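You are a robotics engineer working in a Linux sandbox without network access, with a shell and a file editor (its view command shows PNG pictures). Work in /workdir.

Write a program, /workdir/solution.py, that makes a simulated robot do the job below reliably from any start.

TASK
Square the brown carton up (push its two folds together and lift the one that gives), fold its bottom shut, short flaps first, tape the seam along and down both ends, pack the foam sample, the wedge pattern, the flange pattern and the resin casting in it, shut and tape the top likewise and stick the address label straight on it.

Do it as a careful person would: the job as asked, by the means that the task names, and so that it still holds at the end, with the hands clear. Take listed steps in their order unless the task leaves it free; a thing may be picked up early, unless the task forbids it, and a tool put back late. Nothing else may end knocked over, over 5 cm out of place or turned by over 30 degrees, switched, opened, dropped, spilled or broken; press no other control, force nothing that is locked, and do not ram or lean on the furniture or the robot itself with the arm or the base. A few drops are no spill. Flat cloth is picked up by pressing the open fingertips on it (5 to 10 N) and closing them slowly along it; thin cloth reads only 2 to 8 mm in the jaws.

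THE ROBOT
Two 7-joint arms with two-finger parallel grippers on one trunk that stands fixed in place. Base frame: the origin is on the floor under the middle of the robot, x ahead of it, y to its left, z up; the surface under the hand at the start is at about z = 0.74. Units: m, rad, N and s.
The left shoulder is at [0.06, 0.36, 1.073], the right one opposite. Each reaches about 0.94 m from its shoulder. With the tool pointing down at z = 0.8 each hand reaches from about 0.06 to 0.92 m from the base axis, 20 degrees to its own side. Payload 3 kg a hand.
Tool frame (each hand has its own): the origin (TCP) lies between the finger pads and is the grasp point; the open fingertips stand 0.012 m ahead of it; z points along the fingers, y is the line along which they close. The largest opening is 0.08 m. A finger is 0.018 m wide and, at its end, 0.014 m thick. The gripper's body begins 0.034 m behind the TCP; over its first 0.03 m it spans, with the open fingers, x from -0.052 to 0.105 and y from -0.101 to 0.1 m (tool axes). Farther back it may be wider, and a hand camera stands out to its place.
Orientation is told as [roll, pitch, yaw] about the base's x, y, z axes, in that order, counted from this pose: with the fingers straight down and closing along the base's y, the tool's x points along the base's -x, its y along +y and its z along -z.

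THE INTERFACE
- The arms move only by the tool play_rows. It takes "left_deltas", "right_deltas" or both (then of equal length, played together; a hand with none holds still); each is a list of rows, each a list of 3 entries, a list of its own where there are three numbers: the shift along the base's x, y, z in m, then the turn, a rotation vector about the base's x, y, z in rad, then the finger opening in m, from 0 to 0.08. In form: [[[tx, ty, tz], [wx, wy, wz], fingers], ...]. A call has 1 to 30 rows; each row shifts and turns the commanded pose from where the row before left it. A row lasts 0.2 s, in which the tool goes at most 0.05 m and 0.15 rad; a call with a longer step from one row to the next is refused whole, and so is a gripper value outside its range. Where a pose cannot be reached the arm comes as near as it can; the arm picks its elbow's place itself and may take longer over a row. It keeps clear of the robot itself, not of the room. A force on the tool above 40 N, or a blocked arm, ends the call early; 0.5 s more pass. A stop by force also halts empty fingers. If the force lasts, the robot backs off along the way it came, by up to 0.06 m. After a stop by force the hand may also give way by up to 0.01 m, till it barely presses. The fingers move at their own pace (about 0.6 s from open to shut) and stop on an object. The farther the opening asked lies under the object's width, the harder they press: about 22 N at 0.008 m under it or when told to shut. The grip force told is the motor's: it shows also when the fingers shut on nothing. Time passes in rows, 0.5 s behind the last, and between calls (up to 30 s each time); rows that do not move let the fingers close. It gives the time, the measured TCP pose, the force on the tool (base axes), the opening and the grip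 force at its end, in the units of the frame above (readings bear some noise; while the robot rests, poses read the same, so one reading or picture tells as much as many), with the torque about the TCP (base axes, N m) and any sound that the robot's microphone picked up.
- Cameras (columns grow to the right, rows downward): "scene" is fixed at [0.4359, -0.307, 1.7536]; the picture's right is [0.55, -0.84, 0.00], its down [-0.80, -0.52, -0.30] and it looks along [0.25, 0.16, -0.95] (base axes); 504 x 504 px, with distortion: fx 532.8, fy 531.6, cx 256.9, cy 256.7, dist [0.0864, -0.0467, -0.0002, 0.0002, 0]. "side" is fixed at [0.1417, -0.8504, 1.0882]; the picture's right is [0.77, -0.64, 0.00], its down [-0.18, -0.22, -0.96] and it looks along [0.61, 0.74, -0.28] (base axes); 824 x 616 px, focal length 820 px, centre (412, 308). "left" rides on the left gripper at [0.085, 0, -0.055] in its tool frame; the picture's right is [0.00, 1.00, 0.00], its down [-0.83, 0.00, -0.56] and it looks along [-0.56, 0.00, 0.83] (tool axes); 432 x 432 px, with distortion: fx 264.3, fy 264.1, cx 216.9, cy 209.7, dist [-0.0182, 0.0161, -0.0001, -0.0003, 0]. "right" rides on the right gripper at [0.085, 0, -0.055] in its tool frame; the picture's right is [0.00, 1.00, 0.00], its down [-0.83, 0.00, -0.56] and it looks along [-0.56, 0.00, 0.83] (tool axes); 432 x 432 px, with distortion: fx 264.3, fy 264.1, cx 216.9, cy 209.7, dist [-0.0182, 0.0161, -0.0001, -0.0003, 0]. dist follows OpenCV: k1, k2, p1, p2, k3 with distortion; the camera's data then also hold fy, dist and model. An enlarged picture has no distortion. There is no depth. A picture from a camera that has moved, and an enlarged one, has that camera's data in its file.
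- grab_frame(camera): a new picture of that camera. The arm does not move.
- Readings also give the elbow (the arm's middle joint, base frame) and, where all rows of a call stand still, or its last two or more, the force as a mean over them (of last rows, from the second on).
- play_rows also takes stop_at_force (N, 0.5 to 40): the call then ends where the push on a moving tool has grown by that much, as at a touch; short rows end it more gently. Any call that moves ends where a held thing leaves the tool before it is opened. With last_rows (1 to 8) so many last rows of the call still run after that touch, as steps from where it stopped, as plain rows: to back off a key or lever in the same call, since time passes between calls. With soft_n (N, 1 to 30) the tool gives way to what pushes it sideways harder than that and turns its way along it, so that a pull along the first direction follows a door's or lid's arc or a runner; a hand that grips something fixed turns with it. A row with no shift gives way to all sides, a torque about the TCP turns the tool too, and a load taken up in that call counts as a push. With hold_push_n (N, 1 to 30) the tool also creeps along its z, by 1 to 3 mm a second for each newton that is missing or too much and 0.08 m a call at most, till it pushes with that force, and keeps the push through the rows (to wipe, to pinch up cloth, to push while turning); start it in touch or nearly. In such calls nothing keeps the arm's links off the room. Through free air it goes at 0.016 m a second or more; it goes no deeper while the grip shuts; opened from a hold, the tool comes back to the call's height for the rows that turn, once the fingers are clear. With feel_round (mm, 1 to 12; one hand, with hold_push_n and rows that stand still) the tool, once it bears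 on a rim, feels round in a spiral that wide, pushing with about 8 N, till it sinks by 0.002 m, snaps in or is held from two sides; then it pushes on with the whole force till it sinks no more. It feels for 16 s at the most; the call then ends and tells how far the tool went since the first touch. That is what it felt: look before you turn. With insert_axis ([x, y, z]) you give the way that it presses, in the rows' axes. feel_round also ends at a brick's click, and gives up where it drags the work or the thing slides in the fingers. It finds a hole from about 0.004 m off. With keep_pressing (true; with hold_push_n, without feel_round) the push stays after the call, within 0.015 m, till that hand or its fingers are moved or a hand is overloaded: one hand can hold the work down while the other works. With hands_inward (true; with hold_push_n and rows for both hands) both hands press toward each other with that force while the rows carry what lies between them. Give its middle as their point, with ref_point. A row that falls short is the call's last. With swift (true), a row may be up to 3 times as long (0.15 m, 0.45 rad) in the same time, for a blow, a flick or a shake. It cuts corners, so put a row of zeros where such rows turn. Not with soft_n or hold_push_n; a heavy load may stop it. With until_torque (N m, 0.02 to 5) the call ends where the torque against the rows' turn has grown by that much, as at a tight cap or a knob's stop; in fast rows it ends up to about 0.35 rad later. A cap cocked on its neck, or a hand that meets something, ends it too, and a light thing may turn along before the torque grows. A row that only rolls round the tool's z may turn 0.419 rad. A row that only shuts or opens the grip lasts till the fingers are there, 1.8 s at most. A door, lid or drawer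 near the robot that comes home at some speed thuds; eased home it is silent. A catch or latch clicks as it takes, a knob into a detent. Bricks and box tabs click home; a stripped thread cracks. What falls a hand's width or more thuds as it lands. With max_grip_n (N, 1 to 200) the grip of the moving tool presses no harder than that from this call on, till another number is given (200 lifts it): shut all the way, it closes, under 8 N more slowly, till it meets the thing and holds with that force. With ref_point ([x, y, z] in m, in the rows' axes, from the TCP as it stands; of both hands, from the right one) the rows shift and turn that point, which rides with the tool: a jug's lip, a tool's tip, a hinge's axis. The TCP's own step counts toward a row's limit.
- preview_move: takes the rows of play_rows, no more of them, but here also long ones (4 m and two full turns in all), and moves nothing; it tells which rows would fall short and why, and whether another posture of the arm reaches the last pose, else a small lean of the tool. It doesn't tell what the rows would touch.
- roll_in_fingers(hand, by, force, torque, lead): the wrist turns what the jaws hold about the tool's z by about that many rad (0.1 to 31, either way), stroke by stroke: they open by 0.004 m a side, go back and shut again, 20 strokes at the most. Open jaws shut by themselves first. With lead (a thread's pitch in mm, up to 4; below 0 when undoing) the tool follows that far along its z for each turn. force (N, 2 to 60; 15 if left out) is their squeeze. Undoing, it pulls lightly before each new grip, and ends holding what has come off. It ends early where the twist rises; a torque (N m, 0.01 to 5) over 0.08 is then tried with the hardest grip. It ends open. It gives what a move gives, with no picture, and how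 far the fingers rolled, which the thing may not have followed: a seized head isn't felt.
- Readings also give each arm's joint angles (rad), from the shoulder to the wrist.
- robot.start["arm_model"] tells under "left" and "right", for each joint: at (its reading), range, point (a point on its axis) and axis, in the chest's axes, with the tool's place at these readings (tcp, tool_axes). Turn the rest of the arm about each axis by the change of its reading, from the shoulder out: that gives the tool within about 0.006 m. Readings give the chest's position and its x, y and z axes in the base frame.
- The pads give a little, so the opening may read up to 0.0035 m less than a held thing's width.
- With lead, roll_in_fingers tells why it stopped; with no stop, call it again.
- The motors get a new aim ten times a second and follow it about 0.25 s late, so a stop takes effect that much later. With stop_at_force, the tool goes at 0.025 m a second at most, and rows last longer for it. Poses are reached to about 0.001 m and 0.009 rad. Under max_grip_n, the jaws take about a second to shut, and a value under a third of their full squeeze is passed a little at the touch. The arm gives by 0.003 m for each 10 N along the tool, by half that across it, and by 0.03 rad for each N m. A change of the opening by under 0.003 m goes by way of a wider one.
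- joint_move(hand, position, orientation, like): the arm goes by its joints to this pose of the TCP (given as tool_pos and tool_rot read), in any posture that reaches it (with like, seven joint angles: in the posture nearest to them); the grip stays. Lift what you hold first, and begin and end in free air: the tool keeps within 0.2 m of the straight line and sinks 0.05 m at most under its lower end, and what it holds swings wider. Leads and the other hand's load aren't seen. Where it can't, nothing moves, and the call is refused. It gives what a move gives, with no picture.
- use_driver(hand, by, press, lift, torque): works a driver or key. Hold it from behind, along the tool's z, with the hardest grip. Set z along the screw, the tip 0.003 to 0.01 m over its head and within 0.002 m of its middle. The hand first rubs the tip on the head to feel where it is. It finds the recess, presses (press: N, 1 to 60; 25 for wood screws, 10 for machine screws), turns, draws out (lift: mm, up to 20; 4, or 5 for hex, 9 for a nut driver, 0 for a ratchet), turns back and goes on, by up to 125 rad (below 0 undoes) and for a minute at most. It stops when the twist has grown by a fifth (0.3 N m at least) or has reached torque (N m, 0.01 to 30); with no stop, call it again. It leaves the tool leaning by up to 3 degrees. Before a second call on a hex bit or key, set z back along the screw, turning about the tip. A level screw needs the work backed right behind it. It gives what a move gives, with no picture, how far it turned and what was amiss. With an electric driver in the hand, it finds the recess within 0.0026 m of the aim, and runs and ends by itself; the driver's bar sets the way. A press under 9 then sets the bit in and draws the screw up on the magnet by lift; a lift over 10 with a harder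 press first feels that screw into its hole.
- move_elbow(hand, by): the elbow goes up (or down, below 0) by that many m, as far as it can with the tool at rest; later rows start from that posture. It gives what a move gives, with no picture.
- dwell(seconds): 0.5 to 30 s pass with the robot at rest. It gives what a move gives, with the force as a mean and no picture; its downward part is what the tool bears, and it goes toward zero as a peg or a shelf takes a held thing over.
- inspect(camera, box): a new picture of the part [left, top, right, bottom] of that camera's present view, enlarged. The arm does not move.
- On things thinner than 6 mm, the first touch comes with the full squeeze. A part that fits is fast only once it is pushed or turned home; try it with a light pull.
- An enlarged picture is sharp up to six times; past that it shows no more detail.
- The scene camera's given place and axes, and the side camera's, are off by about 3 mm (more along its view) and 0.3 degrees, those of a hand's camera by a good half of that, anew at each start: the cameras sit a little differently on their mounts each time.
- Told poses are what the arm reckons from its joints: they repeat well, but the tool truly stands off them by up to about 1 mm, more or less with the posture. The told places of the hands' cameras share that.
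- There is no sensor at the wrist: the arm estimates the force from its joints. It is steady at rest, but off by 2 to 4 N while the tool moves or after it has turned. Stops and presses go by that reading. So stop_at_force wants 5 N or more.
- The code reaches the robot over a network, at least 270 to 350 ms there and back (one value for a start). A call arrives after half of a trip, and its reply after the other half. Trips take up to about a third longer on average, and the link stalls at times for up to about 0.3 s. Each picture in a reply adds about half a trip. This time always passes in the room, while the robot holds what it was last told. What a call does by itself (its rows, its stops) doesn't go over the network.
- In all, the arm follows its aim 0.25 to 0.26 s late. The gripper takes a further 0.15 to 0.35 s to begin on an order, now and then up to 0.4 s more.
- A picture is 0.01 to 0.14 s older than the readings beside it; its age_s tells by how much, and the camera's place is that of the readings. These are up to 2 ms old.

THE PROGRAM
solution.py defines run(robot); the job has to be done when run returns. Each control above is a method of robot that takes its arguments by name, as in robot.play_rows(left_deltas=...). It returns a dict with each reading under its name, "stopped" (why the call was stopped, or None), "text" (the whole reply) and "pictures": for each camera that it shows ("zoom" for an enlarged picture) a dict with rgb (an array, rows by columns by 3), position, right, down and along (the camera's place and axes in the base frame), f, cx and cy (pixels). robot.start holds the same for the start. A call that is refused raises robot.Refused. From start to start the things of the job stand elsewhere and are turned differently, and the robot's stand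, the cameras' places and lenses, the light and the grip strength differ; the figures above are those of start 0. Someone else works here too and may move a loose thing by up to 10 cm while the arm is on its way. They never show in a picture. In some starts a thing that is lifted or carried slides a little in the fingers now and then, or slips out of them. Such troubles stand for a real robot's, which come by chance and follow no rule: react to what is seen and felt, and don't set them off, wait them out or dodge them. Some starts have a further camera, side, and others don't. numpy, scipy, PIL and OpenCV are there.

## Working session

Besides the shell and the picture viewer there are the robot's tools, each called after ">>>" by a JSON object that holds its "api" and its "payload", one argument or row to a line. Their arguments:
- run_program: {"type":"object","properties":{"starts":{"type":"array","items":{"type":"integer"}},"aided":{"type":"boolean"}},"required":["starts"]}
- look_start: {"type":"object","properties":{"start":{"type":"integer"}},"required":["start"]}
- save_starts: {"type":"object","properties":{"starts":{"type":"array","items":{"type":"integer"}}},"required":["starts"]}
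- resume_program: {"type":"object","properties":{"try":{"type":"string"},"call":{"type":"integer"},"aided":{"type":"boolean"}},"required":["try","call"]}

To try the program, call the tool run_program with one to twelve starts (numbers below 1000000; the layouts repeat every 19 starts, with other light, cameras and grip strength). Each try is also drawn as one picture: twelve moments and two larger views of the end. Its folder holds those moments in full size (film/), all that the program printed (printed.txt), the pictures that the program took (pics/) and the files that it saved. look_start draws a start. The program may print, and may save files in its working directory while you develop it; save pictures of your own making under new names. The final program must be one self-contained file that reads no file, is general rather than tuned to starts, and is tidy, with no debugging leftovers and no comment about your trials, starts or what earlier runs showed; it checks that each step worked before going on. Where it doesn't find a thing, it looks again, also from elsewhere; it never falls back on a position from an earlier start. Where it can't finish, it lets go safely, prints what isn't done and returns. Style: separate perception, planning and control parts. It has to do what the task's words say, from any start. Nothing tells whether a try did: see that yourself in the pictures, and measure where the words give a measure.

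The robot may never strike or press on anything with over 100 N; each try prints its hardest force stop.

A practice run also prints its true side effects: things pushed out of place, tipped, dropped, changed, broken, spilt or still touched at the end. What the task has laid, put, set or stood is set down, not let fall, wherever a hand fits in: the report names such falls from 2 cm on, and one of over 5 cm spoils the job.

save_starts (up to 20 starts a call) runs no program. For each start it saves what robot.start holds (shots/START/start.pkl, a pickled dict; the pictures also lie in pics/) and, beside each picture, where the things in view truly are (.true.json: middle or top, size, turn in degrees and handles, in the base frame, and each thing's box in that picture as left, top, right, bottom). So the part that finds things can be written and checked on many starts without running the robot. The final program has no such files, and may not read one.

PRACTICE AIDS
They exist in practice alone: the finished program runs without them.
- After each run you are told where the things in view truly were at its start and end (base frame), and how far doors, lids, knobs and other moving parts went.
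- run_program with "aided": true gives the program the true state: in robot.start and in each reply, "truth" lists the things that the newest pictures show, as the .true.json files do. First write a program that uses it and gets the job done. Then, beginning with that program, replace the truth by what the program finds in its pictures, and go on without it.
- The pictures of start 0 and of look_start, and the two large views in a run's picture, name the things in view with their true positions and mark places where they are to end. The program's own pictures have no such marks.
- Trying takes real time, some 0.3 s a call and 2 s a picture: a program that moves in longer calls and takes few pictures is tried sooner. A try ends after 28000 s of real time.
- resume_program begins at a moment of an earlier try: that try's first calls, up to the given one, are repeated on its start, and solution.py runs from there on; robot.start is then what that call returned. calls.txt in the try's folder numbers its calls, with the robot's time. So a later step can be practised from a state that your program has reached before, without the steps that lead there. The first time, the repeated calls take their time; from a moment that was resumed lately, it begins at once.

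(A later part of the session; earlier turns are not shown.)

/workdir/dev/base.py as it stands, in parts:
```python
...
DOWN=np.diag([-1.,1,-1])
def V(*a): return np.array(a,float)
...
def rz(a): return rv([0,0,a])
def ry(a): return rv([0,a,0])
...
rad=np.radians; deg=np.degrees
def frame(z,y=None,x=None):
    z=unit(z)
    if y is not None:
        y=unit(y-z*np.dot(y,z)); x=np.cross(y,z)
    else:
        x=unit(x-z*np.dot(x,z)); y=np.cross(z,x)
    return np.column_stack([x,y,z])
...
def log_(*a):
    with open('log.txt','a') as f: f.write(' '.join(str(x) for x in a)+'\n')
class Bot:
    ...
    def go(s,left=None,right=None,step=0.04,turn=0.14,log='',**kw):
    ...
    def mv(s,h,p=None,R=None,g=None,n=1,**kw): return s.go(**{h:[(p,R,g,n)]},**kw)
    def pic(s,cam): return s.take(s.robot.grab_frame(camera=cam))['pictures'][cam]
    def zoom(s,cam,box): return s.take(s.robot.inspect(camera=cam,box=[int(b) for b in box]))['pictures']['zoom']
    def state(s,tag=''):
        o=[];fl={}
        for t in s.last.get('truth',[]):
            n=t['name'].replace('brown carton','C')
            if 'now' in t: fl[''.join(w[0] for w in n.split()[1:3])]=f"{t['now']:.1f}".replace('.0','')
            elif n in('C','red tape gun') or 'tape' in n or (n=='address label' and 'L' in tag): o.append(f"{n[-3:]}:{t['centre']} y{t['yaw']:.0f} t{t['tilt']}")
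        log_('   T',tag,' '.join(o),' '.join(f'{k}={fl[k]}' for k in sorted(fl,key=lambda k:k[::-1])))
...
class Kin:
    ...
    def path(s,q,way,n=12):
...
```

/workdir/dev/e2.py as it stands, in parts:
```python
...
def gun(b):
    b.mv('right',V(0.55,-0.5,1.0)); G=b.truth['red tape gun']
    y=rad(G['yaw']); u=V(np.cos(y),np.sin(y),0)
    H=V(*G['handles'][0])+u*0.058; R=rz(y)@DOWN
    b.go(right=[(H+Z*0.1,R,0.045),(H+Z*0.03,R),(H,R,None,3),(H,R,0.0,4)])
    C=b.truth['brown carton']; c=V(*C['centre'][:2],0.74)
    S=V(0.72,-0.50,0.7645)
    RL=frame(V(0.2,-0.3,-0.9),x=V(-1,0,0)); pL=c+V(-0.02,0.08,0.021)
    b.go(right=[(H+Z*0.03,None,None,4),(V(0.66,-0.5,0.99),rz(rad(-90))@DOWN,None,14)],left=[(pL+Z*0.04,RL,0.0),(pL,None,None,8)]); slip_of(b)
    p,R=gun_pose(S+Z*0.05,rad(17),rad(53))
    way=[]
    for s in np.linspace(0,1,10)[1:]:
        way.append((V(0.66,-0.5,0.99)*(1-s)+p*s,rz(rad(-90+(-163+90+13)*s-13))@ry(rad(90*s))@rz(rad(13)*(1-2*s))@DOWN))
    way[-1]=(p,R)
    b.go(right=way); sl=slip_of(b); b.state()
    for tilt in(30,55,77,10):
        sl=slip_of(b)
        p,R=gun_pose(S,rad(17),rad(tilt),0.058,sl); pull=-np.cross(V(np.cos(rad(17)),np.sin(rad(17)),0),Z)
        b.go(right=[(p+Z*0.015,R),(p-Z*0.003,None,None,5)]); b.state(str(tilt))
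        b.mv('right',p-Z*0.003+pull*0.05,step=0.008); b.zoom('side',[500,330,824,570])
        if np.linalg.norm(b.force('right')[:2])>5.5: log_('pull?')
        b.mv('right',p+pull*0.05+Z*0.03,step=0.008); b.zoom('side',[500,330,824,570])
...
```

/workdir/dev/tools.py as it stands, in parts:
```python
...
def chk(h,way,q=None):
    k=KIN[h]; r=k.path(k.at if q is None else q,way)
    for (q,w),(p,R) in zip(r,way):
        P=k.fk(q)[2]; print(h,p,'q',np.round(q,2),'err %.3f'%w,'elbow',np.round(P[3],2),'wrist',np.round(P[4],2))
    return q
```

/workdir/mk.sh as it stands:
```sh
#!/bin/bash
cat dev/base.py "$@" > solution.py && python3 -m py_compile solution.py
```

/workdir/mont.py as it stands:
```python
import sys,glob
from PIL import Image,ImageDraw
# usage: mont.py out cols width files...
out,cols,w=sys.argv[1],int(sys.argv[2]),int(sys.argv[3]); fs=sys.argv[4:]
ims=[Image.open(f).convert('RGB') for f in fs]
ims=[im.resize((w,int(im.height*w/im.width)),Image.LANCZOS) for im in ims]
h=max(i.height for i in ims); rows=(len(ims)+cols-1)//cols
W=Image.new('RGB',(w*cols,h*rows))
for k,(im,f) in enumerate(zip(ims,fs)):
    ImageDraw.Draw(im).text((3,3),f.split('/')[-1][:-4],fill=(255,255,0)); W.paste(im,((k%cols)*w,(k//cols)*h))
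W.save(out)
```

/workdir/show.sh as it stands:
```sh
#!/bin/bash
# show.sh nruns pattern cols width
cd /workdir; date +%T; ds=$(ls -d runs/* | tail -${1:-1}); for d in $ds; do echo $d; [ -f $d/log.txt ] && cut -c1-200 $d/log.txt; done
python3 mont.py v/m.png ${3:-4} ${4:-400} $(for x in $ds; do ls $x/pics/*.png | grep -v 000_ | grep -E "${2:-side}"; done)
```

```bash
cd /workdir; sed -i 's/rz(rad(-90+(-163+90+13)\*s-13))@ry(rad(90\*s))@rz(rad(13)\*(1-2\*s))@DOWN/rz(rad(-77-86*s))@ry(rad(90*s))@rz(rad(-13))@DOWN/' dev/e2.py; grep -c '77-86' dev/e2.py; ./mk.sh dev/e2.py
```

```text
1
```

>>> {"api": "run_program", "payload": {
  "starts": [0,3],
  "aided": true
}}

```text
start 0: the program ran to its end; ended at 47 s after 24 calls; force stops 0; side effects: parcel left is still touched; tape gun is still touched; picture: runs/007_start0/film.png
truly, at the start (base frame, m): brown carton middle [0.703, -0.266, 0.742], turned -73.0 degrees; foam sample middle [0.538, 0.03, 0.755], turned -135.0 degrees; brown carton inside top [0.663, -0.278, 0.823], turned -73.0 degrees; wedge pattern middle [0.657, 0.064, 0.753], turned 43.0 degrees; flange pattern middle [0.534, 0.188, 0.755], turned -4.0 degrees; resin casting middle [0.614, -0.091, 0.757], turned -116.0 degrees; address label middle [0.777, -0.039, 0.815], turned -73.0 degrees; brown carton left bottom flap middle [0.613, -0.262, 0.748], turned to 0.0 degrees (shut 90.0, open 0.0); brown carton front bottom flap middle [0.618, -0.292, 0.742], turned to 0.0 degrees (shut 90.0, open 0.0); brown carton back bottom flap middle [0.665, -0.445, 0.751], turned to 0.0 degrees (shut 90.0, open 0.0); brown carton right bottom flap middle [0.677, -0.472, 0.745], turned to -0.0 degrees (shut 90.0, open 0.0);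 brown carton left wall middle [0.694, -0.237, 0.748], turned to 2.0 degrees (shut 90.0, open 0.0); brown carton back wall middle [0.75, -0.419, 0.751], turned to 178.0 degrees (shut 90.0, open 0.0); label feeder middle [0.802, -0.031, 0.777], turned -73.0 degrees; brown carton right wall middle [0.759, -0.448, 0.745], turned to 2.0 degrees (shut 90.0, open 0.0)
truly, at the end (base frame, m): brown carton middle [0.703, -0.266, 0.742], turned -73.0 degrees; foam sample middle [0.538, 0.03, 0.755], turned -135.0 degrees; brown carton inside top [0.663, -0.278, 0.823], turned -73.0 degrees; wedge pattern middle [0.657, 0.064, 0.753], turned 43.0 degrees; flange pattern middle [0.534, 0.188, 0.755], turned -4.0 degrees; resin casting middle [0.614, -0.091, 0.757], turned -116.0 degrees; address label middle [0.777, -0.039, 0.815], turned -73.0 degrees; brown carton left wall middle [0.694, -0.237, 0.748], turned to 2.0 degrees (shut 90.0, open 0.0); red tape gun middle [0.698, -0.428, 0.943], turned -68.0 degrees; brown carton left top flap middle [0.776, -0.212, 0.748], turned to 0.0 degrees (shut 90.0, open 0.0); brown carton left bottom flap middle [0.613, -0.262, 0.748], turned to 0.0 degrees (shut 90.0, open 0.0); brown carton front top flap middle [0.788, -0.24, 0.742], turned to 0.0 degrees (shut 90.0, open 0.0); brown carton front bottom flap middle [0.618, -0.292, 0.742], turned to 0.1 degrees (shut 90.0, open 0.0); label feeder middle [0.802, -0.031, 0.777], turned -73.0 degrees; brown carton back bottom flap middle [0.665, -0.445, 0.751], turned to 0.4 degrees (shut 90.0, open 0.0); brown carton back wall middle [0.75, -0.419, 0.751], turned to 178.0 degrees (shut 90.0, open 0.0)
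truly, parts that move: brown carton left bottom flap turns from 90 (shut) to 0 (open) degrees: 0 at the start, 0 to 0 on the way, 0 at the end; brown carton front bottom flap turns from 90 (shut) to 0 (open) degrees: 0 at the start, 0 to 0.1 on the way, 0.1 at the end; brown carton back bottom flap turns from 90 (shut) to 0 (open) degrees: 0 at the start, 0 to 0.4 on the way, 0.4 at the end; brown carton right bottom flap turns from 90 (shut) to 0 (open) degrees: -0 at the start, -0 to -0 on the way, -0 at the end; brown carton left wall turns from 90 (shut) to 0 (open) degrees: 2 at the start, 2 to 2 on the way, 2 at the end; brown carton back wall turns from 90 (shut) to 0 (open) degrees: 178 at the start, 178 to 178 on the way, 178 at the end; brown carton right wall turns from 90 (shut) to 0 (open) degrees: 2 at the start, 2 to 2 on the way, 2 at the end; brown carton back top flap turns from 90 (shut) to 0 (open) degrees: 0 at the start, 0 to 0 on the way, 0 at the end

start 3: the program ran to its end; ended at 27 s after 17 calls; force stops 0; side effects: parcel is still touched; parcel right is still touched; parcel back is still touched; parcel left is still touched; picture: runs/007_start3/film.png
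truly, at the start (base frame, m): brown carton middle [0.65, -0.22, 0.742], turned -90.0 degrees; foam sample middle [0.761, -0.072, 0.755], turned -11.0 degrees; brown carton inside top [0.608, -0.22, 0.823], turned -90.0 degrees; wedge pattern middle [0.612, 0.115, 0.753], turned -134.0 degrees; flange pattern middle [0.59, -0.012, 0.755], turned 66.0 degrees; resin casting middle [0.489, 0.086, 0.757], turned 122.0 degrees; address label middle [0.805, 0.04, 0.815], turned -90.0 degrees; brown carton back bottom flap middle [0.561, -0.38, 0.751], turned to 0.0 degrees (shut 90.0, open 0.0); brown carton right bottom flap middle [0.565, -0.41, 0.745], turned to -0.0 degrees (shut 90.0, open 0.0); brown carton back wall middle [0.65, -0.38, 0.751], turned to 178.0 degrees (shut 90.0, open 0.0); brown carton right wall middle [0.65, -0.41, 0.745], turned to 2.0 degrees (shut 90.0, open 0.0); brown carton front bottom flap middle [0.561, -0.22, 0.742], turned to 0.0 degrees (shut 90.0, open 0.0); brown carton left bottom flap middle [0.565, -0.19, 0.748], turned to 0.0 degrees (shut 90.0, open 0.0); brown carton back top flap middle [0.739, -0.38, 0.751], turned to 0.0 degrees (shut 90.0, open 0.0); brown carton right top flap middle [0.735, -0.41, 0.745], turned to -0.0 degrees (shut 90.0, open 0.0); brown carton left wall middle [0.65, -0.19, 0.748], turned to 2.0 degrees (shut 90.0, open 0.0)
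truly, at the end (base frame, m): brown carton middle [0.651, -0.221, 0.742], turned -90.0 degrees; foam sample middle [0.761, -0.072, 0.755], turned -11.0 degrees; brown carton inside top [0.609, -0.221, 0.823], turned -90.0 degrees; wedge pattern middle [0.612, 0.115, 0.753], turned -134.0 degrees; flange pattern middle [0.59, -0.012, 0.755], turned 66.0 degrees; resin casting middle [0.489, 0.086, 0.757], turned 122.0 degrees; address label middle [0.805, 0.04, 0.815], turned -90.0 degrees; brown carton left wall middle [0.651, -0.19, 0.757], turned to 8.4 degrees (shut 90.0, open 0.0); brown carton right wall middle [0.65, -0.411, 0.754], turned to 8.4 degrees (shut 90.0, open 0.0); brown carton back wall middle [0.65, -0.379, 0.769], turned to 171.6 degrees (shut 90.0, open 0.0); brown carton left top flap middle [0.736, -0.19, 0.757], turned to 0.0 degrees (shut 90.0, open 0.0); brown carton left bottom flap middle [0.566, -0.19, 0.757], turned to 0.0 degrees (shut 90.0, open 0.0); brown carton right bottom flap middle [0.565, -0.41, 0.753], turned to -0.1 degrees (shut 90.0, open 0.0); brown carton right top flap middle [0.735, -0.411, 0.753], turned to -0.1 degrees (shut 90.0, open 0.0); brown carton back bottom flap middle [0.562, -0.379, 0.769], turned to 0.0 degrees (shut 90.0, open 0.0); brown carton front top flap middle [0.74, -0.221, 0.742], turned to 0.0 degrees (shut 90.0, open 0.0)
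truly, parts that move: brown carton back bottom flap turns from 90 (shut) to 0 (open) degrees: 0 at the start, 0 to 0 on the way, 0 at the end; brown carton right bottom flap turns from 90 (shut) to 0 (open) degrees: -0 at the start, -0.1 to -0 on the way, -0.1 at the end; brown carton back wall turns from 90 (shut) to 0 (open) degrees: 178 at the start, 171.6 to 178 on the way, 171.6 at the end; brown carton right wall turns from 90 (shut) to 0 (open) degrees: 2 at the start, 2 to 8.4 on the way, 8.4 at the end; brown carton front bottom flap turns from 90 (shut) to 0 (open) degrees: 0 at the start, 0 to 0 on the way, 0 at the end; brown carton left bottom flap turns from 90 (shut) to 0 (open) degrees: 0 at the start, 0 to 0 on the way, 0 at the end; brown carton back top flap turns from 90 (shut) to 0 (open) degrees: 0 at the start, 0 to 0 on the way, 0 at the end; brown carton right top flap turns from 90 (shut) to 0 (open) degrees: -0 at the start, -0.1 to -0 on the way, -0.1 at the end
```

```bash
cd /workdir; ./show.sh 2 'side|zoom' 4 400 | sed -E 's/ [bflr][bt]=-?0(\.[0-9])?//g'
```

```text
05:13:31
runs/007_start0
[2]  r p550,-500,1000 e0.4,-0.2,0.5 a2 F1,-1,1 M0.0,0.3,0.0 w79.9 
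[6]  r p704,-618,769 e-0.5,0.3,0.4 a2 F1,-1,-0 M0.0,0.3,-0.1 w21.8 
[11]  l p683,-186,764 e0.3,-0.1,3.0 a3 F-2,-1,6 M0.3,0.1,0.1 w0.0 
[11]  r p659,-500,989 e-1.0,-0.4,-0.6 a4 F1,-1,-5 M0.2,0.5,-0.0 w21.8 
slip 1.1164904272461924 [-0.0931  0.0176  0.0018] [ 0.0574  0.0002 -0.0005]
[16]  r p741,-571,980 e-0.5,-0.9,-0.3 a5 F2,1,-5 M-0.3,0.0,0.1 w21.8 
slip 2.0284408532516554 [-0.0936  0.017   0.0033] [ 0.0581  0.0005 -0.0008]
   T  C:[0.703, -0.266, 0.742] y-73 t0 gun:[0.746, -0.579, 0.942] y99 t92 bw=178 lw=2
slip 2.0284408532516554 [-0.0936  0.017   0.0033] [ 0.0581  0.0005 -0.0008]
[18]  r p721,-503,945 e-0.2,-0.7,2.5 a2 F2,1,4 M-0.1,0.2,-0.0 w21.8 
   T 30 C:[0.703, -0.266, 0.742] y-73 t0 gun:[0.731, -0.525, 0.913] y-52 t94 lw=2
[20]  r p706,-456,945 e-0.2,-1.5,2.9 a7 F2,-2,4 M-0.3,-0.1,0.1 w21.8 
[23]  r p705,-456,974 e-1.3,-1.1,-0.7 a1 F2,0,-6 M-0.0,-0.1,-0.1 w21.8 
slip 2.0248830122585413 [-0.0936  0.0174  0.0033] [ 0.0585 -0.     -0.001 ]
[26]  r p742,-576,926 e-0.6,-0.9,2.3 a10 F2,-0,3 M-0.0,0.2,-0.0 w21.8 
   T 55 C:[0.703, -0.266, 0.742] y-73 t0 gun:[0.748, -0.582, 0.888] y93 t94 lw=2 rw=2
[28]  r p728,-529,926 e-0.6,-1.8,1.9 a14 F2,-1,2 M-0.0,0.0,0.1 w21.8 
[30]  r p727,-529,957 e-1.2,-1.5,-0.3 a4 F2,0,-5 M-0.4,-0.1,-0.1 w21.8 
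slip 2.0109263303971727 [-0.0939  0.0172  0.0033] [ 0.0581 -0.     -0.0007]
[33]  r p759,-629,884 e-0.6,-1.2,0.7 a21 F2,0,0 M0.0,0.2,0.1 w21.8 
   T 77 C:[0.703, -0.266, 0.742] y-73 t0 gun:[0.759, -0.62, 0.845] y101 t93 lw=2 rw=2
[36]  r p744,-582,883 e-0.9,-1.7,0.0 a19 F3,-1,1 M0.2,0.1,0.1 w21.8 
[38]  r p743,-582,915 e-1.2,-1.7,-1.2 a4 F2,-0,-6 M-0.4,-0.1,0.1 w21.8 
slip 1.4792948045858678 [-0.0934  0.0175  0.0024] [ 0.058  -0.0003 -0.0007]
[42]  r p702,-444,934 e-0.7,-1.0,2.1 a8 F1,1,4 M-0.5,0.1,0.1 w21.8 
   T 10 C:[0.703, -0.266, 0.742] y-73 t0 gun:[0.714, -0.475, 0.913] y-68 t92 bw=178 lw=2
[44]  r p687,-398,934 e-0.7,-2.4,1.3 a16 F3,-2,3 M-0.8,-0.1,0.1 w21.8 
[46]  r p686,-397,964 e-2.0,-1.7,-1.1 a3 F2,0,-5 M-0.1,-0.1,0.0 w21.8 
wall 173.92874240875244
runs/007_start3
== trial 0 0.001 0 0.002
[4]  l p650,-101,752 e-0.4,0.2,-0.7 a7 F-2,-1,4 M0.1,-0.4,-0.4 w50.0 
[4]  r p649,-499,754 e-1.0,-0.3,-0.1 a5 F1,1,1 M-0.1,0.1,0.1 w50.0 
[6]  l p650,-101,752 e0.5,2.6,-0.5 a8 F-3,4,6 M0.2,-0.4,-0.5 w50.0 
[6]  r p649,-499,754 e-0.9,-3.1,0.4 a3 F0,-4,1 M-0.1,0.0,0.1 w50.0 
   T 3 0 C:[0.65, -0.221, 0.742] y-90 t0 bw=178 lw=2 rw=2
[7]  l p651,-102,753 e1.3,5.2,-0.4 a12 F-4,10,7 M0.2,-0.4,-0.6 w50.0 
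[7]  r p649,-499,754 e-1.2,-6.2,0.5 a9 F2,-8,1 M-0.3,0.2,0.0 w50.0 
   T 6 0 C:[0.651, -0.221, 0.742] y-90 t0 bw=178 lw=2 rw=2
[9]  l p652,-102,752 e2.5,8.0,-0.5 a14 F-3,16,7 M0.2,-0.4,-0.8 w50.0 
[9]  r p649,-499,754 e-1.2,-9.4,0.5 a12 F1,-15,1 M-0.2,0.1,0.1 w50.0 
   T 9 0 C:[0.651, -0.221, 0.742] y-90 t0 bw=178 lw=2 rw=2
[10]  l p652,-102,752 e2.4,8.0,-0.5 a14 F-3,16,7 M0.2,-0.3,-0.7 w50.0 
[10]  r p649,-500,758 e-1.2,-9.5,0.6 a12 F2,-15,0 M-0.2,0.1,0.1 w50.0 
   T 9 3 C:[0.651, -0.221, 0.743] y-90 t0 bw=178 lw=2 rw=2
[12]  l p652,-102,752 e2.4,8.6,-0.5 a14 F-3,16,7 M0.2,-0.3,-0.7 w50.0 
[12]  r p649,-499,763 e-1.0,-9.7,1.3 a14 F2,-15,-0 M-0.2,0.1,0.1 w50.0 
   T 9.5 8 C:[0.651, -0.221, 0.744] y-90 t1 bw=178 lw=2 rw=2
[13]  l p653,-102,752 e2.9,8.9,-0.6 a15 F-4,19,8 M0.1,-0.3,-0.8 w50.0 
[13]  r p649,-499,772 e-1.1,-9.7,1.7 a14 F1,-16,-1 M-0.3,0.1,0.1 w50.0 
   T 10 16 C:[0.652, -0.221, 0.747] y-90 t3 bw=178 lw=2 rw=2
[15]  l p650,-92,782 e0.0,0.9,-0.6 a5 F-3,-1,5 M0.1,-0.6,-0.4 w50.0 
[15]  r p649,-507,785 e-0.8,-0.3,0.6 a3 F0,1,0 M-0.1,-0.1,0.1 w50.0 
== trial 5 0.002 0 0.0095
[17]  l p650,-100,753 e-0.1,0.2,0.1 a4 F-3,-0,5 M0.1,-0.5,-0.5 w50.0 
[17]  r p650,-500,762 e-0.3,-0.6,0.7 a4 F0,2,1 M-0.1,0.0,0.1 w50.0 
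[19]  l p651,-101,753 e1.1,2.4,-0.5 a7 F-3,4,6 M0.1,-0.5,-0.4 w50.0 
[19]  r p649,-499,762 e-1.2,-2.9,0.5 a5 F2,-4,0 M-0.1,0.2,0.1 w50.0 
   T 3 0 C:[0.65, -0.221, 0.742] y-90 t0 bw=178 lw=2 rw=2
[20]  l p652,-100,753 e1.7,5.5,-0.5 a9 F-4,10,7 M0.2,-0.5,-0.4 w50.0 
[20]  r p649,-499,763 e-1.1,-5.9,1.1 a10 F2,-10,-0 M-0.1,0.2,0.1 w50.0 
   T 6 0 C:[0.65, -0.221, 0.742] y-90 t0 bw=178 lw=2 rw=2
[22]  l p652,-101,753 e2.4,8.1,-0.2 a14 F-4,16,9 M0.3,-0.4,-0.6 w50.0 
[22]  r p649,-499,763 e-0.9,-9.1,1.3 a12 F2,-14,1 M-0.3,0.2,0.1 w50.0 
   T 9 0 C:[0.651, -0.221, 0.742] y-90 t0 bw=177.6 lw=2.4 rw=2.4
[23]  l p652,-101,753 e2.5,8.0,-0.2 a14 F-4,17,9 M0.2,-0.5,-0.6 w50.0 
[23]  r p649,-499,766 e-1.0,-9.2,1.3 a13 F2,-15,1 M-0.3,0.2,0.1 w50.0 
   T 9 3 C:[0.651, -0.221, 0.742] y-90 t0 bw=176.6 lw=3.4 rw=3.4
[24]  l p652,-101,753 e2.5,8.5,-0.2 a12 F-3,16,8 M0.3,-0.4,-0.6 w50.0 
[24]  r p649,-499,771 e-1.4,-9.1,1.3 a13 F1,-15,2 M-0.2,0.1,0.1 w50.0 
   T 9.5 8 C:[0.651, -0.221, 0.742] y-90 t0 bw=174.8 lw=5.2 rw=5.2
[26]  l p652,-101,753 e2.5,8.8,-0.2 a15 F-2,17,9 M0.3,-0.4,-0.5 w50.0 
[26]  r p650,-498,780 e-0.4,-8.8,2.2 a13 F2,-14,0 M-0.3,0.2,0.1 w50.0 
   T 10 16 C:[0.651, -0.221, 0.742] y-90 t0 bw=171.6 lw=8.4 rw=8.4
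wall 77.30426740646362
```

View /workdir/v/m.png

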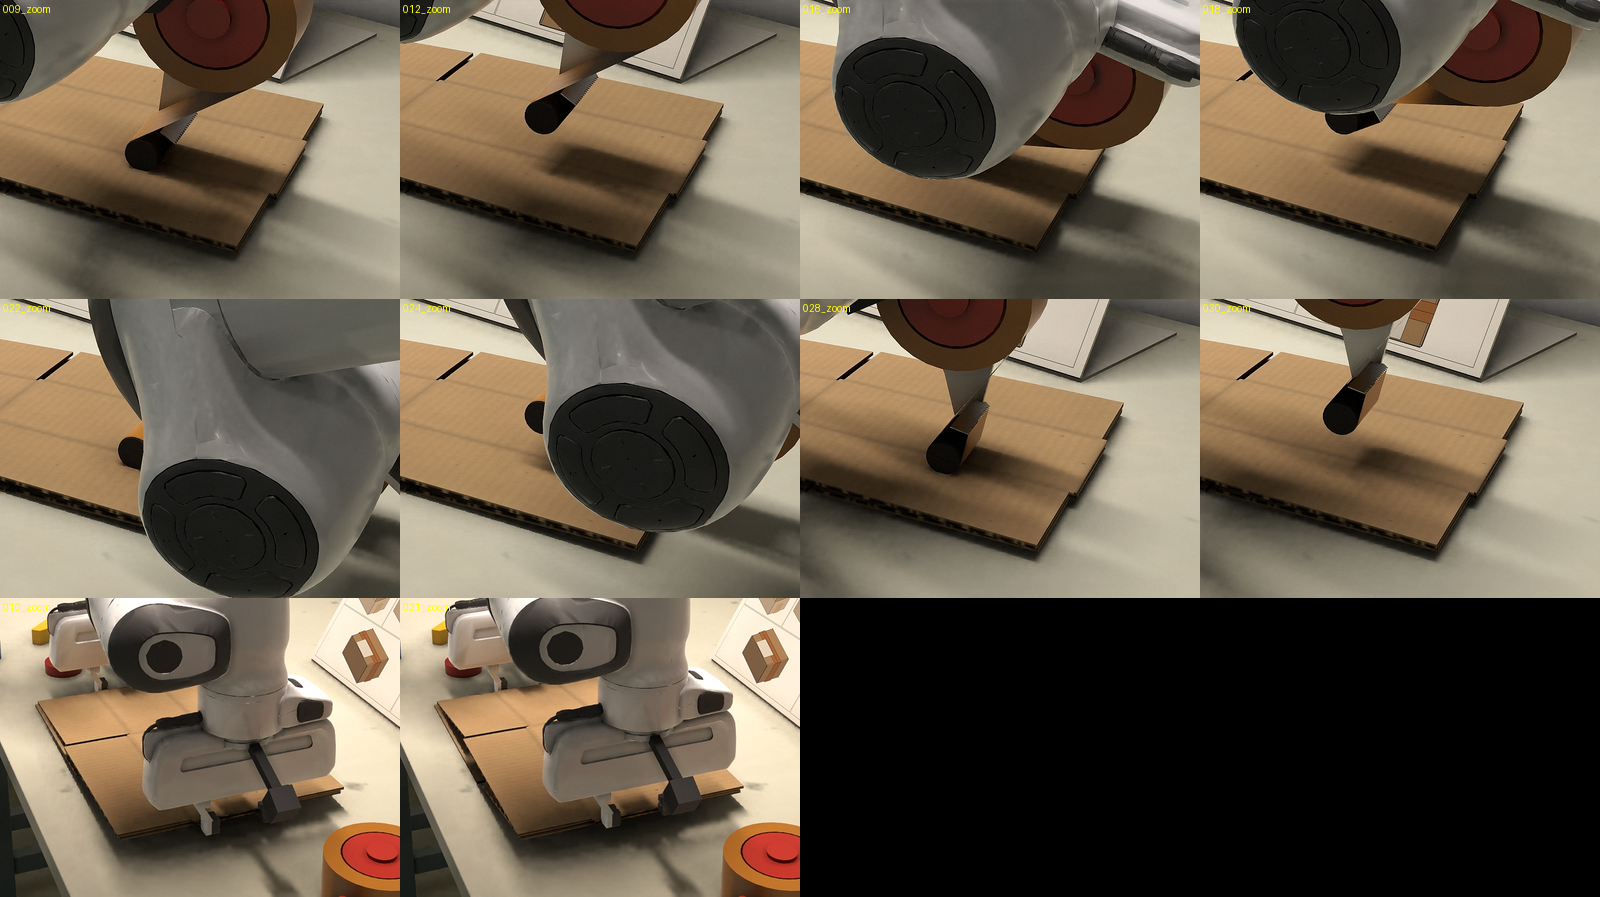

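```bash
cd /workdir
cat > dev/e3.py <<'E'
Z=V(0,0,1)
def square(b):
    C=b.truth['brown carton']; c=V(*C['centre'][:2],0.74); y=rad(C['yaw']); a=V(np.cos(y),np.sin(y),0)
    def L(tl,sq,h=None):
        R=frame(-Z*np.cos(rad(tl))+a*np.sin(rad(tl)),x=-a)
        h=0.0005+0.018*np.sin(rad(tl)) if h is None else h
        return c+a*(sq-0.11)+Z*h-R@V(-0.009,0,0.012),R
    RR=frame(-Z,x=a)
    def Rr(th,sq,dz=0):
        e=V(np.cos(rad(th)),np.sin(rad(th)))
        return c+a*(0.11+(0.16-sq)*e[0])+Z*(0.004+dz+(0.16-sq)*e[1])-RR@V(-0.009,0,0.012),RR
    pL,RL=L(5,-0.008); pR=Rr(2,-0.008)[0]
    b.go(left=[(pL+Z*0.1,RL,0.05),(pL+Z*0.02,),(pL,None,None,3)],right=[(pR+Z*0.1,RR,0.05),(pR+Z*0.02,),(pR,None,None,3)])
    b.go(left=[L(5,0)+(None,2),L(5,0.009)+(None,3)],right=[Rr(2,0)+(None,2),Rr(2,0.009)+(None,3)])
    sq=lambda t:np.interp(t,[10,30,70,90],[0.009,0.004,0.002,0.002])
    sl=lambda t:np.interp(t,[10,30,50,70],[0.009,0.004,0.002,-0.002])
    def sweep(T):
        b.go(right=[Rr(t,sq(t)) for t in T],left=[L(np.interp(t,[25,55],[5,25]),sl(t)) for t in T]); b.state(str(T[-1]))
    sweep([3,4,6,8,11,14,17,20]); sweep(list(range(24,49,4))); b.zoom('side',[200,130,650,540])
    sweep(list(range(52,73,4))); b.zoom('side',[200,130,650,540])
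    b.mv('left',b.cmd['left'][0]-a*0.08+Z*0.05); b.state('left gone')
    b.go(right=[Rr(t,0.003) for t in range(75,91,3)]); b.state('90')
    b.go(right=[Rr(t,0.003) for t in range(93,112,3)]); b.state('111');b.zoom('side',[200,130,650,540])
    b.go(right=[Rr(t,0.001) for t in range(107,80,-4)]); b.state('83')
    b.mv('right',b.cmd['right'][0]+a*0.03+Z*0.03); b.state('free'); b.robot.dwell(seconds=5); b.zoom('side',[200,130,650,540]); b.state('later')
def label(b):
    Lb=b.truth['address label']; c=V(*Lb['centre']); y=rad(Lb['yaw']+90); f=V(np.cos(y),np.sin(y),0)
    tl=rad(33); z=f*np.cos(tl)-Z*np.sin(tl); R=frame(z,x=np.cross(Z,f))
    p=c-f*0.052
    b.go(left=[(p-f*0.05+Z*0.1,R,0.04),(p-f*0.04+Z*0.01,),(p,None,None,6)],right=[(V(0.45,-0.55,1.0),)]); 
    box=[240,150,560,390]
    b.zoom('side',box)
    b.mv('left',g=0,n=4); b.zoom('side',box); b.state('L')
    b.mv('left',p+Z*0.02,step=0.005); b.zoom('side',box); b.state('L')
    b.mv('left',p+Z*0.06-f*0.02,step=0.008); b.zoom('side',box); b.state('L')
    b.mv('left',p+Z*0.08-f*0.1,step=0.015); b.zoom('side',box); b.state('L')
    R0=frame(f,x=np.cross(Z,f))
    b.mv('left',p+Z*0.08-f*0.1,R0); b.zoom('side',box); b.state('L'); b.pic('left')
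    log_(b.truth['address label'])
def run(robot):
    t0=time.time(); b=Bot(robot); x=b.truth['brown carton']['centre'][0]
    (square if x<0.67 else label)(b)
    log_('wall',time.time()-t0)
E
python3 - <<'E'
import sys; sys.path.insert(0,'dev')
from tools import *
Z=V(0,0,1)
for c,y in[(V(0.777,-0.039,0.815),17),(V(.894,.089,.815),-22),(V(.873,.079,.815),25),(V(.777,.043,.815),28),(V(.763,-.005,.815),-37)]:
  for sg in(1,-1):
    y_=rad(y); f=V(np.cos(y_),np.sin(y_),0);tl=rad(33); z=f*np.cos(tl)-Z*np.sin(tl); R=frame(z,x=sg*np.cross(Z,f)); print(y,sg,end=' ')
    chk('left',[(c-f*0.052,R)])
E
./mk.sh dev/e3.py
```

```text
17 1 left [ 0.7273 -0.0542  0.815 ] q [ 0.73  0.97 -0.11  1.39 -1.44  0.7   0.57] err 0.000 elbow [0.3  0.16 1.18] wrist [ 0.56 -0.03  0.97]
17 -1 left [ 0.7273 -0.0542  0.815 ] q [ 1.54  1.62 -1.19  1.54  1.22  0.28  2.06] err 0.067 elbow [0.15 0.05 1.03] wrist [ 0.5  -0.03  0.88]
-22 1 left [0.8458 0.1085 0.815 ] q [ 0.06  1.22  0.3   0.93 -2.69 -0.05  0.77] err 0.000 elbow [0.38 0.32 1.11] wrist [0.74 0.22 0.98]
-22 -1 left [0.8458 0.1085 0.815 ] q [-0.07  1.3   0.76  1.31  0.58 -0.44  0.32] err 0.000 elbow [0.38 0.33 1.1 ] wrist [0.64 0.1  0.9 ]
25 1 left [0.8259 0.057  0.815 ] q [ 0.58  1.1  -0.19  1.2  -1.3   0.63  0.43] err 0.000 elbow [0.33 0.2  1.15] wrist [0.65 0.06 0.96]
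25 -1 left [0.8259 0.057  0.815 ] q [ 1.26  1.65 -1.22  1.39  1.18  0.31  2.08] err 0.070 elbow [0.23 0.09 1.02] wrist [0.6  0.05 0.89]
28 1 left [0.7311 0.0186 0.815 ] q [ 0.69  0.91 -0.12  1.5  -1.39  0.78  0.65] err 0.000 elbow [0.3  0.18 1.2 ] wrist [0.57 0.01 0.97]
28 -1 left [0.7311 0.0186 0.815 ] q [ 1.5   1.47 -1.09  1.71  1.19  0.18  2.03] err 0.100 elbow [0.16 0.05 1.07] wrist [0.51 0.03 0.89]
-37 1 left [0.7215 0.0263 0.815 ] q [-0.3   1.16  0.83  1.52 -2.84  0.19  0.39] err 0.000 elbow [0.38 0.39 1.15] wrist [0.65 0.18 0.96]
-37 -1 left [0.7215 0.0263 0.815 ] q [-0.12  1.14  0.73  1.82  0.12 -0.58  0.72] err 0.000 elbow [0.38 0.34 1.15] wrist [0.52 0.1  0.88]
```

>>> {"api": "run_program", "payload": {
  "starts": [0,3],
  "aided": true
}}

```text
start 0: the program ran to its end; ended at 18 s after 13 calls; force stops 1, the hardest at 40 N; side effects: none; picture: runs/008_start0/film.png
truly, at the start (base frame, m): brown carton middle [0.703, -0.266, 0.742], turned -73.0 degrees; foam sample middle [0.538, 0.03, 0.755], turned -135.0 degrees; brown carton inside top [0.663, -0.278, 0.823], turned -73.0 degrees; wedge pattern middle [0.657, 0.064, 0.753], turned 43.0 degrees; flange pattern middle [0.534, 0.188, 0.755], turned -4.0 degrees; resin casting middle [0.614, -0.091, 0.757], turned -116.0 degrees; address label middle [0.777, -0.039, 0.815], turned -73.0 degrees; brown carton left bottom flap middle [0.613, -0.262, 0.748], turned to 0.0 degrees (shut 90.0, open 0.0); brown carton front bottom flap middle [0.618, -0.292, 0.742], turned to 0.0 degrees (shut 90.0, open 0.0); brown carton back bottom flap middle [0.665, -0.445, 0.751], turned to 0.0 degrees (shut 90.0, open 0.0); brown carton right bottom flap middle [0.677, -0.472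, 0.745], turned to -0.0 degrees (shut 90.0, open 0.0); brown carton left wall middle [0.694, -0.237, 0.748], turned to 2.0 degrees (shut 90.0, open 0.0); brown carton back wall middle [0.75, -0.419, 0.751], turned to 178.0 degrees (shut 90.0, open 0.0); label feeder middle [0.802, -0.031, 0.777], turned -73.0 degrees; brown carton right wall middle [0.759, -0.448, 0.745], turned to 2.0 degrees (shut 90.0, open 0.0)
truly, at the end (base frame, m): brown carton middle [0.703, -0.266, 0.742], turned -73.0 degrees; foam sample middle [0.538, 0.03, 0.755], turned -135.0 degrees; brown carton inside top [0.663, -0.278, 0.823], turned -73.0 degrees; wedge pattern middle [0.657, 0.064, 0.753], turned 43.0 degrees; flange pattern middle [0.534, 0.188, 0.755], turned -4.0 degrees; resin casting middle [0.621, -0.09, 0.757], turned -116.0 degrees; address label middle [0.777, -0.039, 0.815], turned -73.0 degrees; label feeder middle [0.802, -0.031, 0.777], turned -73.0 degrees; brown carton left wall middle [0.694, -0.237, 0.748], turned to 2.0 degrees (shut 90.0, open 0.0); brown carton left bottom flap middle [0.613, -0.262, 0.748], turned to 0.0 degrees (shut 90.0, open 0.0); brown carton left top flap middle [0.775, -0.212, 0.748], turned to 0.0 degrees (shut 90.0, open 0.0); brown carton front bottom flap middle [0.618, -0.292, 0.742], turned to 0.0 degrees (shut 90.0, open 0.0); brown carton front top flap middle [0.788, -0.24, 0.742], turned to 0.0 degrees (shut 90.0, open 0.0); brown carton back bottom flap middle [0.665, -0.445, 0.751], turned to 0.0 degrees (shut 90.0, open 0.0); brown carton right bottom flap middle [0.677, -0.472, 0.745], turned to -0.0 degrees (shut 90.0, open 0.0); brown carton back wall middle [0.75, -0.419, 0.751], turned to 178.0 degrees (shut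 90.0, open 0.0)
truly, parts that move: brown carton left bottom flap turns from 90 (shut) to 0 (open) degrees: 0 at the start, 0 to 0 on the way, 0 at the end; brown carton front bottom flap turns from 90 (shut) to 0 (open) degrees: 0 at the start, 0 to 0 on the way, 0 at the end; brown carton back bottom flap turns from 90 (shut) to 0 (open) degrees: 0 at the start, 0 to 0 on the way, 0 at the end; brown carton right bottom flap turns from 90 (shut) to 0 (open) degrees: -0 at the start, -0 to -0 on the way, -0 at the end; brown carton left wall turns from 90 (shut) to 0 (open) degrees: 2 at the start, 2 to 2 on the way, 2 at the end; brown carton back wall turns from 90 (shut) to 0 (open) degrees: 178 at the start, 178 to 178 on the way, 178 at the end; brown carton right wall turns from 90 (shut) to 0 (open) degrees: 2 at the start, 2 to 2 on the way, 2 at the end; brown carton left top flap turns from 90 (shut) to 0 (open) degrees: 0 at the start, 0 to 0 on the way, 0 at the end

start 3: the program ran to its end; ended at 30 s after 15 calls; force stops 0; side effects: none; picture: runs/008_start3/film.png
truly, at the start (base frame, m): brown carton middle [0.65, -0.22, 0.742], turned -90.0 degrees; foam sample middle [0.761, -0.072, 0.755], turned -11.0 degrees; brown carton inside top [0.608, -0.22, 0.823], turned -90.0 degrees; wedge pattern middle [0.612, 0.115, 0.753], turned -134.0 degrees; flange pattern middle [0.59, -0.012, 0.755], turned 66.0 degrees; resin casting middle [0.489, 0.086, 0.757], turned 122.0 degrees; address label middle [0.805, 0.04, 0.815], turned -90.0 degrees; brown carton back bottom flap middle [0.561, -0.38, 0.751], turned to 0.0 degrees (shut 90.0, open 0.0); brown carton right bottom flap middle [0.565, -0.41, 0.745],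 turned to -0.0 degrees (shut 90.0, open 0.0); brown carton back wall middle [0.65, -0.38, 0.751], turned to 178.0 degrees (shut 90.0, open 0.0); brown carton right wall middle [0.65, -0.41, 0.745], turned to 2.0 degrees (shut 90.0, open 0.0); brown carton front bottom flap middle [0.561, -0.22, 0.742], turned to 0.0 degrees (shut 90.0, open 0.0); brown carton left bottom flap middle [0.565, -0.19, 0.748], turned to 0.0 degrees (shut 90.0, open 0.0); brown carton back top flap middle [0.739, -0.38, 0.751], turned to 0.0 degrees (shut 90.0, open 0.0); brown carton right top flap middle [0.735, -0.41, 0.745], turned to -0.0 degrees (shut 90.0, open 0.0); brown carton left wall middle [0.65, -0.19, 0.748], turned to 2.0 degrees (shut 90.0, open 0.0)
truly, at the end (base frame, m): brown carton middle [0.65, -0.155, 0.759], turned -88.0 degrees; foam sample middle [0.764, -0.048, 0.755], turned 0.0 degrees; brown carton inside top [0.609, -0.168, 0.839], turned -88.0 degrees; wedge pattern middle [0.612, 0.115, 0.753], turned -134.0 degrees; flange pattern middle [0.59, -0.012, 0.755], turned 66.0 degrees; resin casting middle [0.489, 0.086, 0.757], turned 122.0 degrees; address label middle [0.805, 0.04, 0.815], turned -90.0 degrees; brown carton left wall middle [0.65, -0.125, 0.79], turned to 16.6 degrees (shut 90.0, open 0.0); brown carton left top flap middle [0.734, -0.123, 0.79], turned to 0.2 degrees (shut 90.0, open 0.0); brown carton left bottom flap middle [0.565, -0.128, 0.79], turned to 0.0 degrees (shut 90.0, open 0.0); brown carton front top flap middle [0.739, -0.152, 0.759], turned to 0.3 degrees (shut 90.0, open 0.0); brown carton front bottom flap middle [0.562, -0.157, 0.759], turned to 1.0 degrees (shut 90.0, open 0.0); brown carton back wall middle [0.655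, -0.314, 0.784], turned to 163.4 degrees (shut 90.0, open 0.0); brown carton back bottom flap middle [0.566, -0.316, 0.784], turned to 0.0 degrees (shut 90.0, open 0.0); label feeder middle [0.831, 0.04, 0.777], turned -90.0 degrees; brown carton right wall middle [0.655, -0.343, 0.753], turned to 16.6 degrees (shut 90.0, open 0.0)
truly, parts that move: brown carton back bottom flap turns from 90 (shut) to 0 (open) degrees: 0 at the start, 0 to 0 on the way, 0 at the end; brown carton right bottom flap turns from 90 (shut) to 0 (open) degrees: -0 at the start, -0 to -0 on the way, -0 at the end; brown carton back wall turns from 90 (shut) to 0 (open) degrees: 178 at the start, 106.8 to 178 on the way, 163.4 at the end; brown carton right wall turns from 90 (shut) to 0 (open) degrees: 2 at the start, 2 to 73.2 on the way, 16.6 at the end; brown carton front bottom flap turns from 90 (shut) to 0 (open) degrees: 0 at the start, 0 to 1 on the way, 1 at the end; brown carton left bottom flap turns from 90 (shut) to 0 (open) degrees: 0 at the start, 0 to 0 on the way, 0 at the end; brown carton back top flap turns from 90 (shut) to 0 (open) degrees: 0 at the start, 0 to 0 on the way, 0 at the end; brown carton right top flap turns from 90 (shut) to 0 (open) degrees: -0 at the start, -0 to -0 on the way, -0 at the end
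```

```bash
cd /workdir; ./show.sh 2 'side|zoom|left' 4 400 | sed -E 's/ [bflr][bt]=-?0(\.[0-9])?//g'
```

```text
05:17:14
runs/008_start0
[4]  l p689,-68,834 e-38.1,-13.6,19.3 a3 F-7,-0,-4 M0.6,-0.2,-0.5 w40.0 STOP stopped in row 17 (left hand): the force on the tool passed its limit 
[4]  r p450,-550,1000 e-0.3,-0.4,-0.2 a2 F2,-1,-1 M-0.0,0.3,0.0 w79.9 STOP stopped in row 17 (left hand): the force on the tool passed its limit 
[7]  l p689,-68,834 e-0.1,0.3,0.2 a2 F-6,-0,-4 M0.6,-0.3,-0.4 w0.0 
   T L C:[0.703, -0.266, 0.742] y-73 t0 bel:[0.777, -0.039, 0.815] y-73 t0 lw=2
[10]  l p727,-54,835 e-0.2,0.4,-0.2 a2 F-6,1,-3 M0.5,-0.2,-0.5 w0.0 
   T L C:[0.703, -0.266, 0.742] y-73 t0 bel:[0.777, -0.039, 0.815] y-73 t0 lw=2
[12]  l p708,-60,876 e-0.3,0.4,1.1 a1 F-4,0,-6 M0.6,-0.2,-0.5 w0.0 
   T L C:[0.703, -0.266, 0.742] y-73 t0 bel:[0.777, -0.039, 0.815] y-73 t0 lw=2
[15]  l p631,-83,895 e-0.3,0.4,-0.2 a4 F-5,-0,-5 M0.6,-0.2,-0.4 w0.0 
   T L C:[0.703, -0.266, 0.742] y-73 t0 bel:[0.777, -0.039, 0.815] y-73 t0 bw=178 lw=2
[17]  l p631,-83,896 e-0.5,0.2,1.2 a13 F-4,1,-6 M0.6,-0.0,-0.5 w0.0 
   T L C:[0.703, -0.266, 0.742] y-73 t0 bel:[0.777, -0.039, 0.815] y-73 t0 bw=178 lw=2
{'name': 'address label', 'centre': [0.777, -0.039, 0.815], 'size': [0.076, 0.114, 0.0], 'yaw': -73.0, 'tilt': 0, 'foot_top_z': [0.814, 0.816]}
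wall 50.38801288604736
runs/008_start3
[4]  l p650,-92,753 e0.1,-0.2,-0.2 a5 F-3,-1,4 M0.2,-0.5,-0.4 w50.0 
[4]  r p650,-506,762 e0.0,0.5,0.5 a5 F1,2,2 M-0.1,-0.0,0.1 w50.0 
[6]  l p652,-101,753 e2.4,8.0,-0.5 a14 F-4,18,8 M0.4,-0.5,-0.7 w50.0 
[6]  r p649,-499,763 e-1.2,-9.1,1.6 a16 F1,-17,2 M-0.3,0.1,0.1 w50.0 
[9]  l p652,-101,753 e2.2,5.7,-0.5 a10 F-2,12,6 M0.3,-0.4,-0.7 w50.0 
[9]  r p649,-490,810 e-0.9,-6.8,2.0 a13 F1,-11,2 M-0.2,0.0,0.1 w50.0 
   T 20 C:[0.651, -0.221, 0.742] y-90 t0 bw=160.4 lw=19.6 rw=19.6
[11]  l p651,-98,755 e0.8,2.1,-0.2 a4 F-1,4,6 M0.3,-0.1,-0.4 w49.8 
[11]  r p649,-446,875 e-0.8,-2.1,2.0 a6 F2,-5,4 M-0.1,0.2,0.2 w50.0 
   T 48 C:[0.65, -0.22, 0.744] y-90 t1 bw=131 lw=49 rw=49
[13]  l p650,-95,755 e0.0,0.2,0.0 a4 F-1,2,4 M0.3,-0.2,-0.4 w50.0 
[13]  r p649,-388,908 e-0.9,-0.6,1.4 a5 F0,-3,4 M0.0,-0.0,0.1 w50.0 
   T 72 C:[0.65, -0.219, 0.745] y-90 t2 bw=106.9 lw=73.1 rw=73.1
[15]  l p650,-16,804 e-0.5,-1.0,-0.8 a4 F-2,-0,4 M0.2,-0.3,-0.3 w50.0 
   T left gone C:[0.65, -0.155, 0.759] y-88 t9 fb=1 bw=163.4 lw=16.6 rw=16.6
[17]  r p649,-339,913 e-0.7,0.3,0.3 a5 F0,1,0 M-0.0,0.0,0.1 w50.0 
   T 90 C:[0.65, -0.155, 0.759] y-88 t9 fb=1 bw=163.4 lw=16.6 rw=16.6
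[20]  r p649,-282,903 e-1.0,0.6,0.2 a4 F1,0,0 M0.0,0.0,0.2 w50.0 
   T 111 C:[0.65, -0.155, 0.759] y-88 t9 fb=1 bw=163.4 lw=16.6 rw=16.6
[22]  r p649,-358,914 e-0.8,0.8,-0.0 a3 F0,4,0 M-0.4,-0.1,0.1 w50.0 
   T 83 C:[0.65, -0.155, 0.759] y-88 t9 fb=1 bw=163.4 lw=16.6 rw=16.6
[24]  r p650,-388,944 e-0.3,0.1,0.4 a4 F1,3,0 M-0.3,0.0,0.1 w50.0 
   T free C:[0.65, -0.155, 0.759] y-88 t9 fb=1 bw=163.4 lw=16.6 rw=16.6
   T later C:[0.65, -0.155, 0.759] y-88 t9 fb=1 bw=163.4 lw=16.6 rw=16.6
wall 88.02922868728638
```

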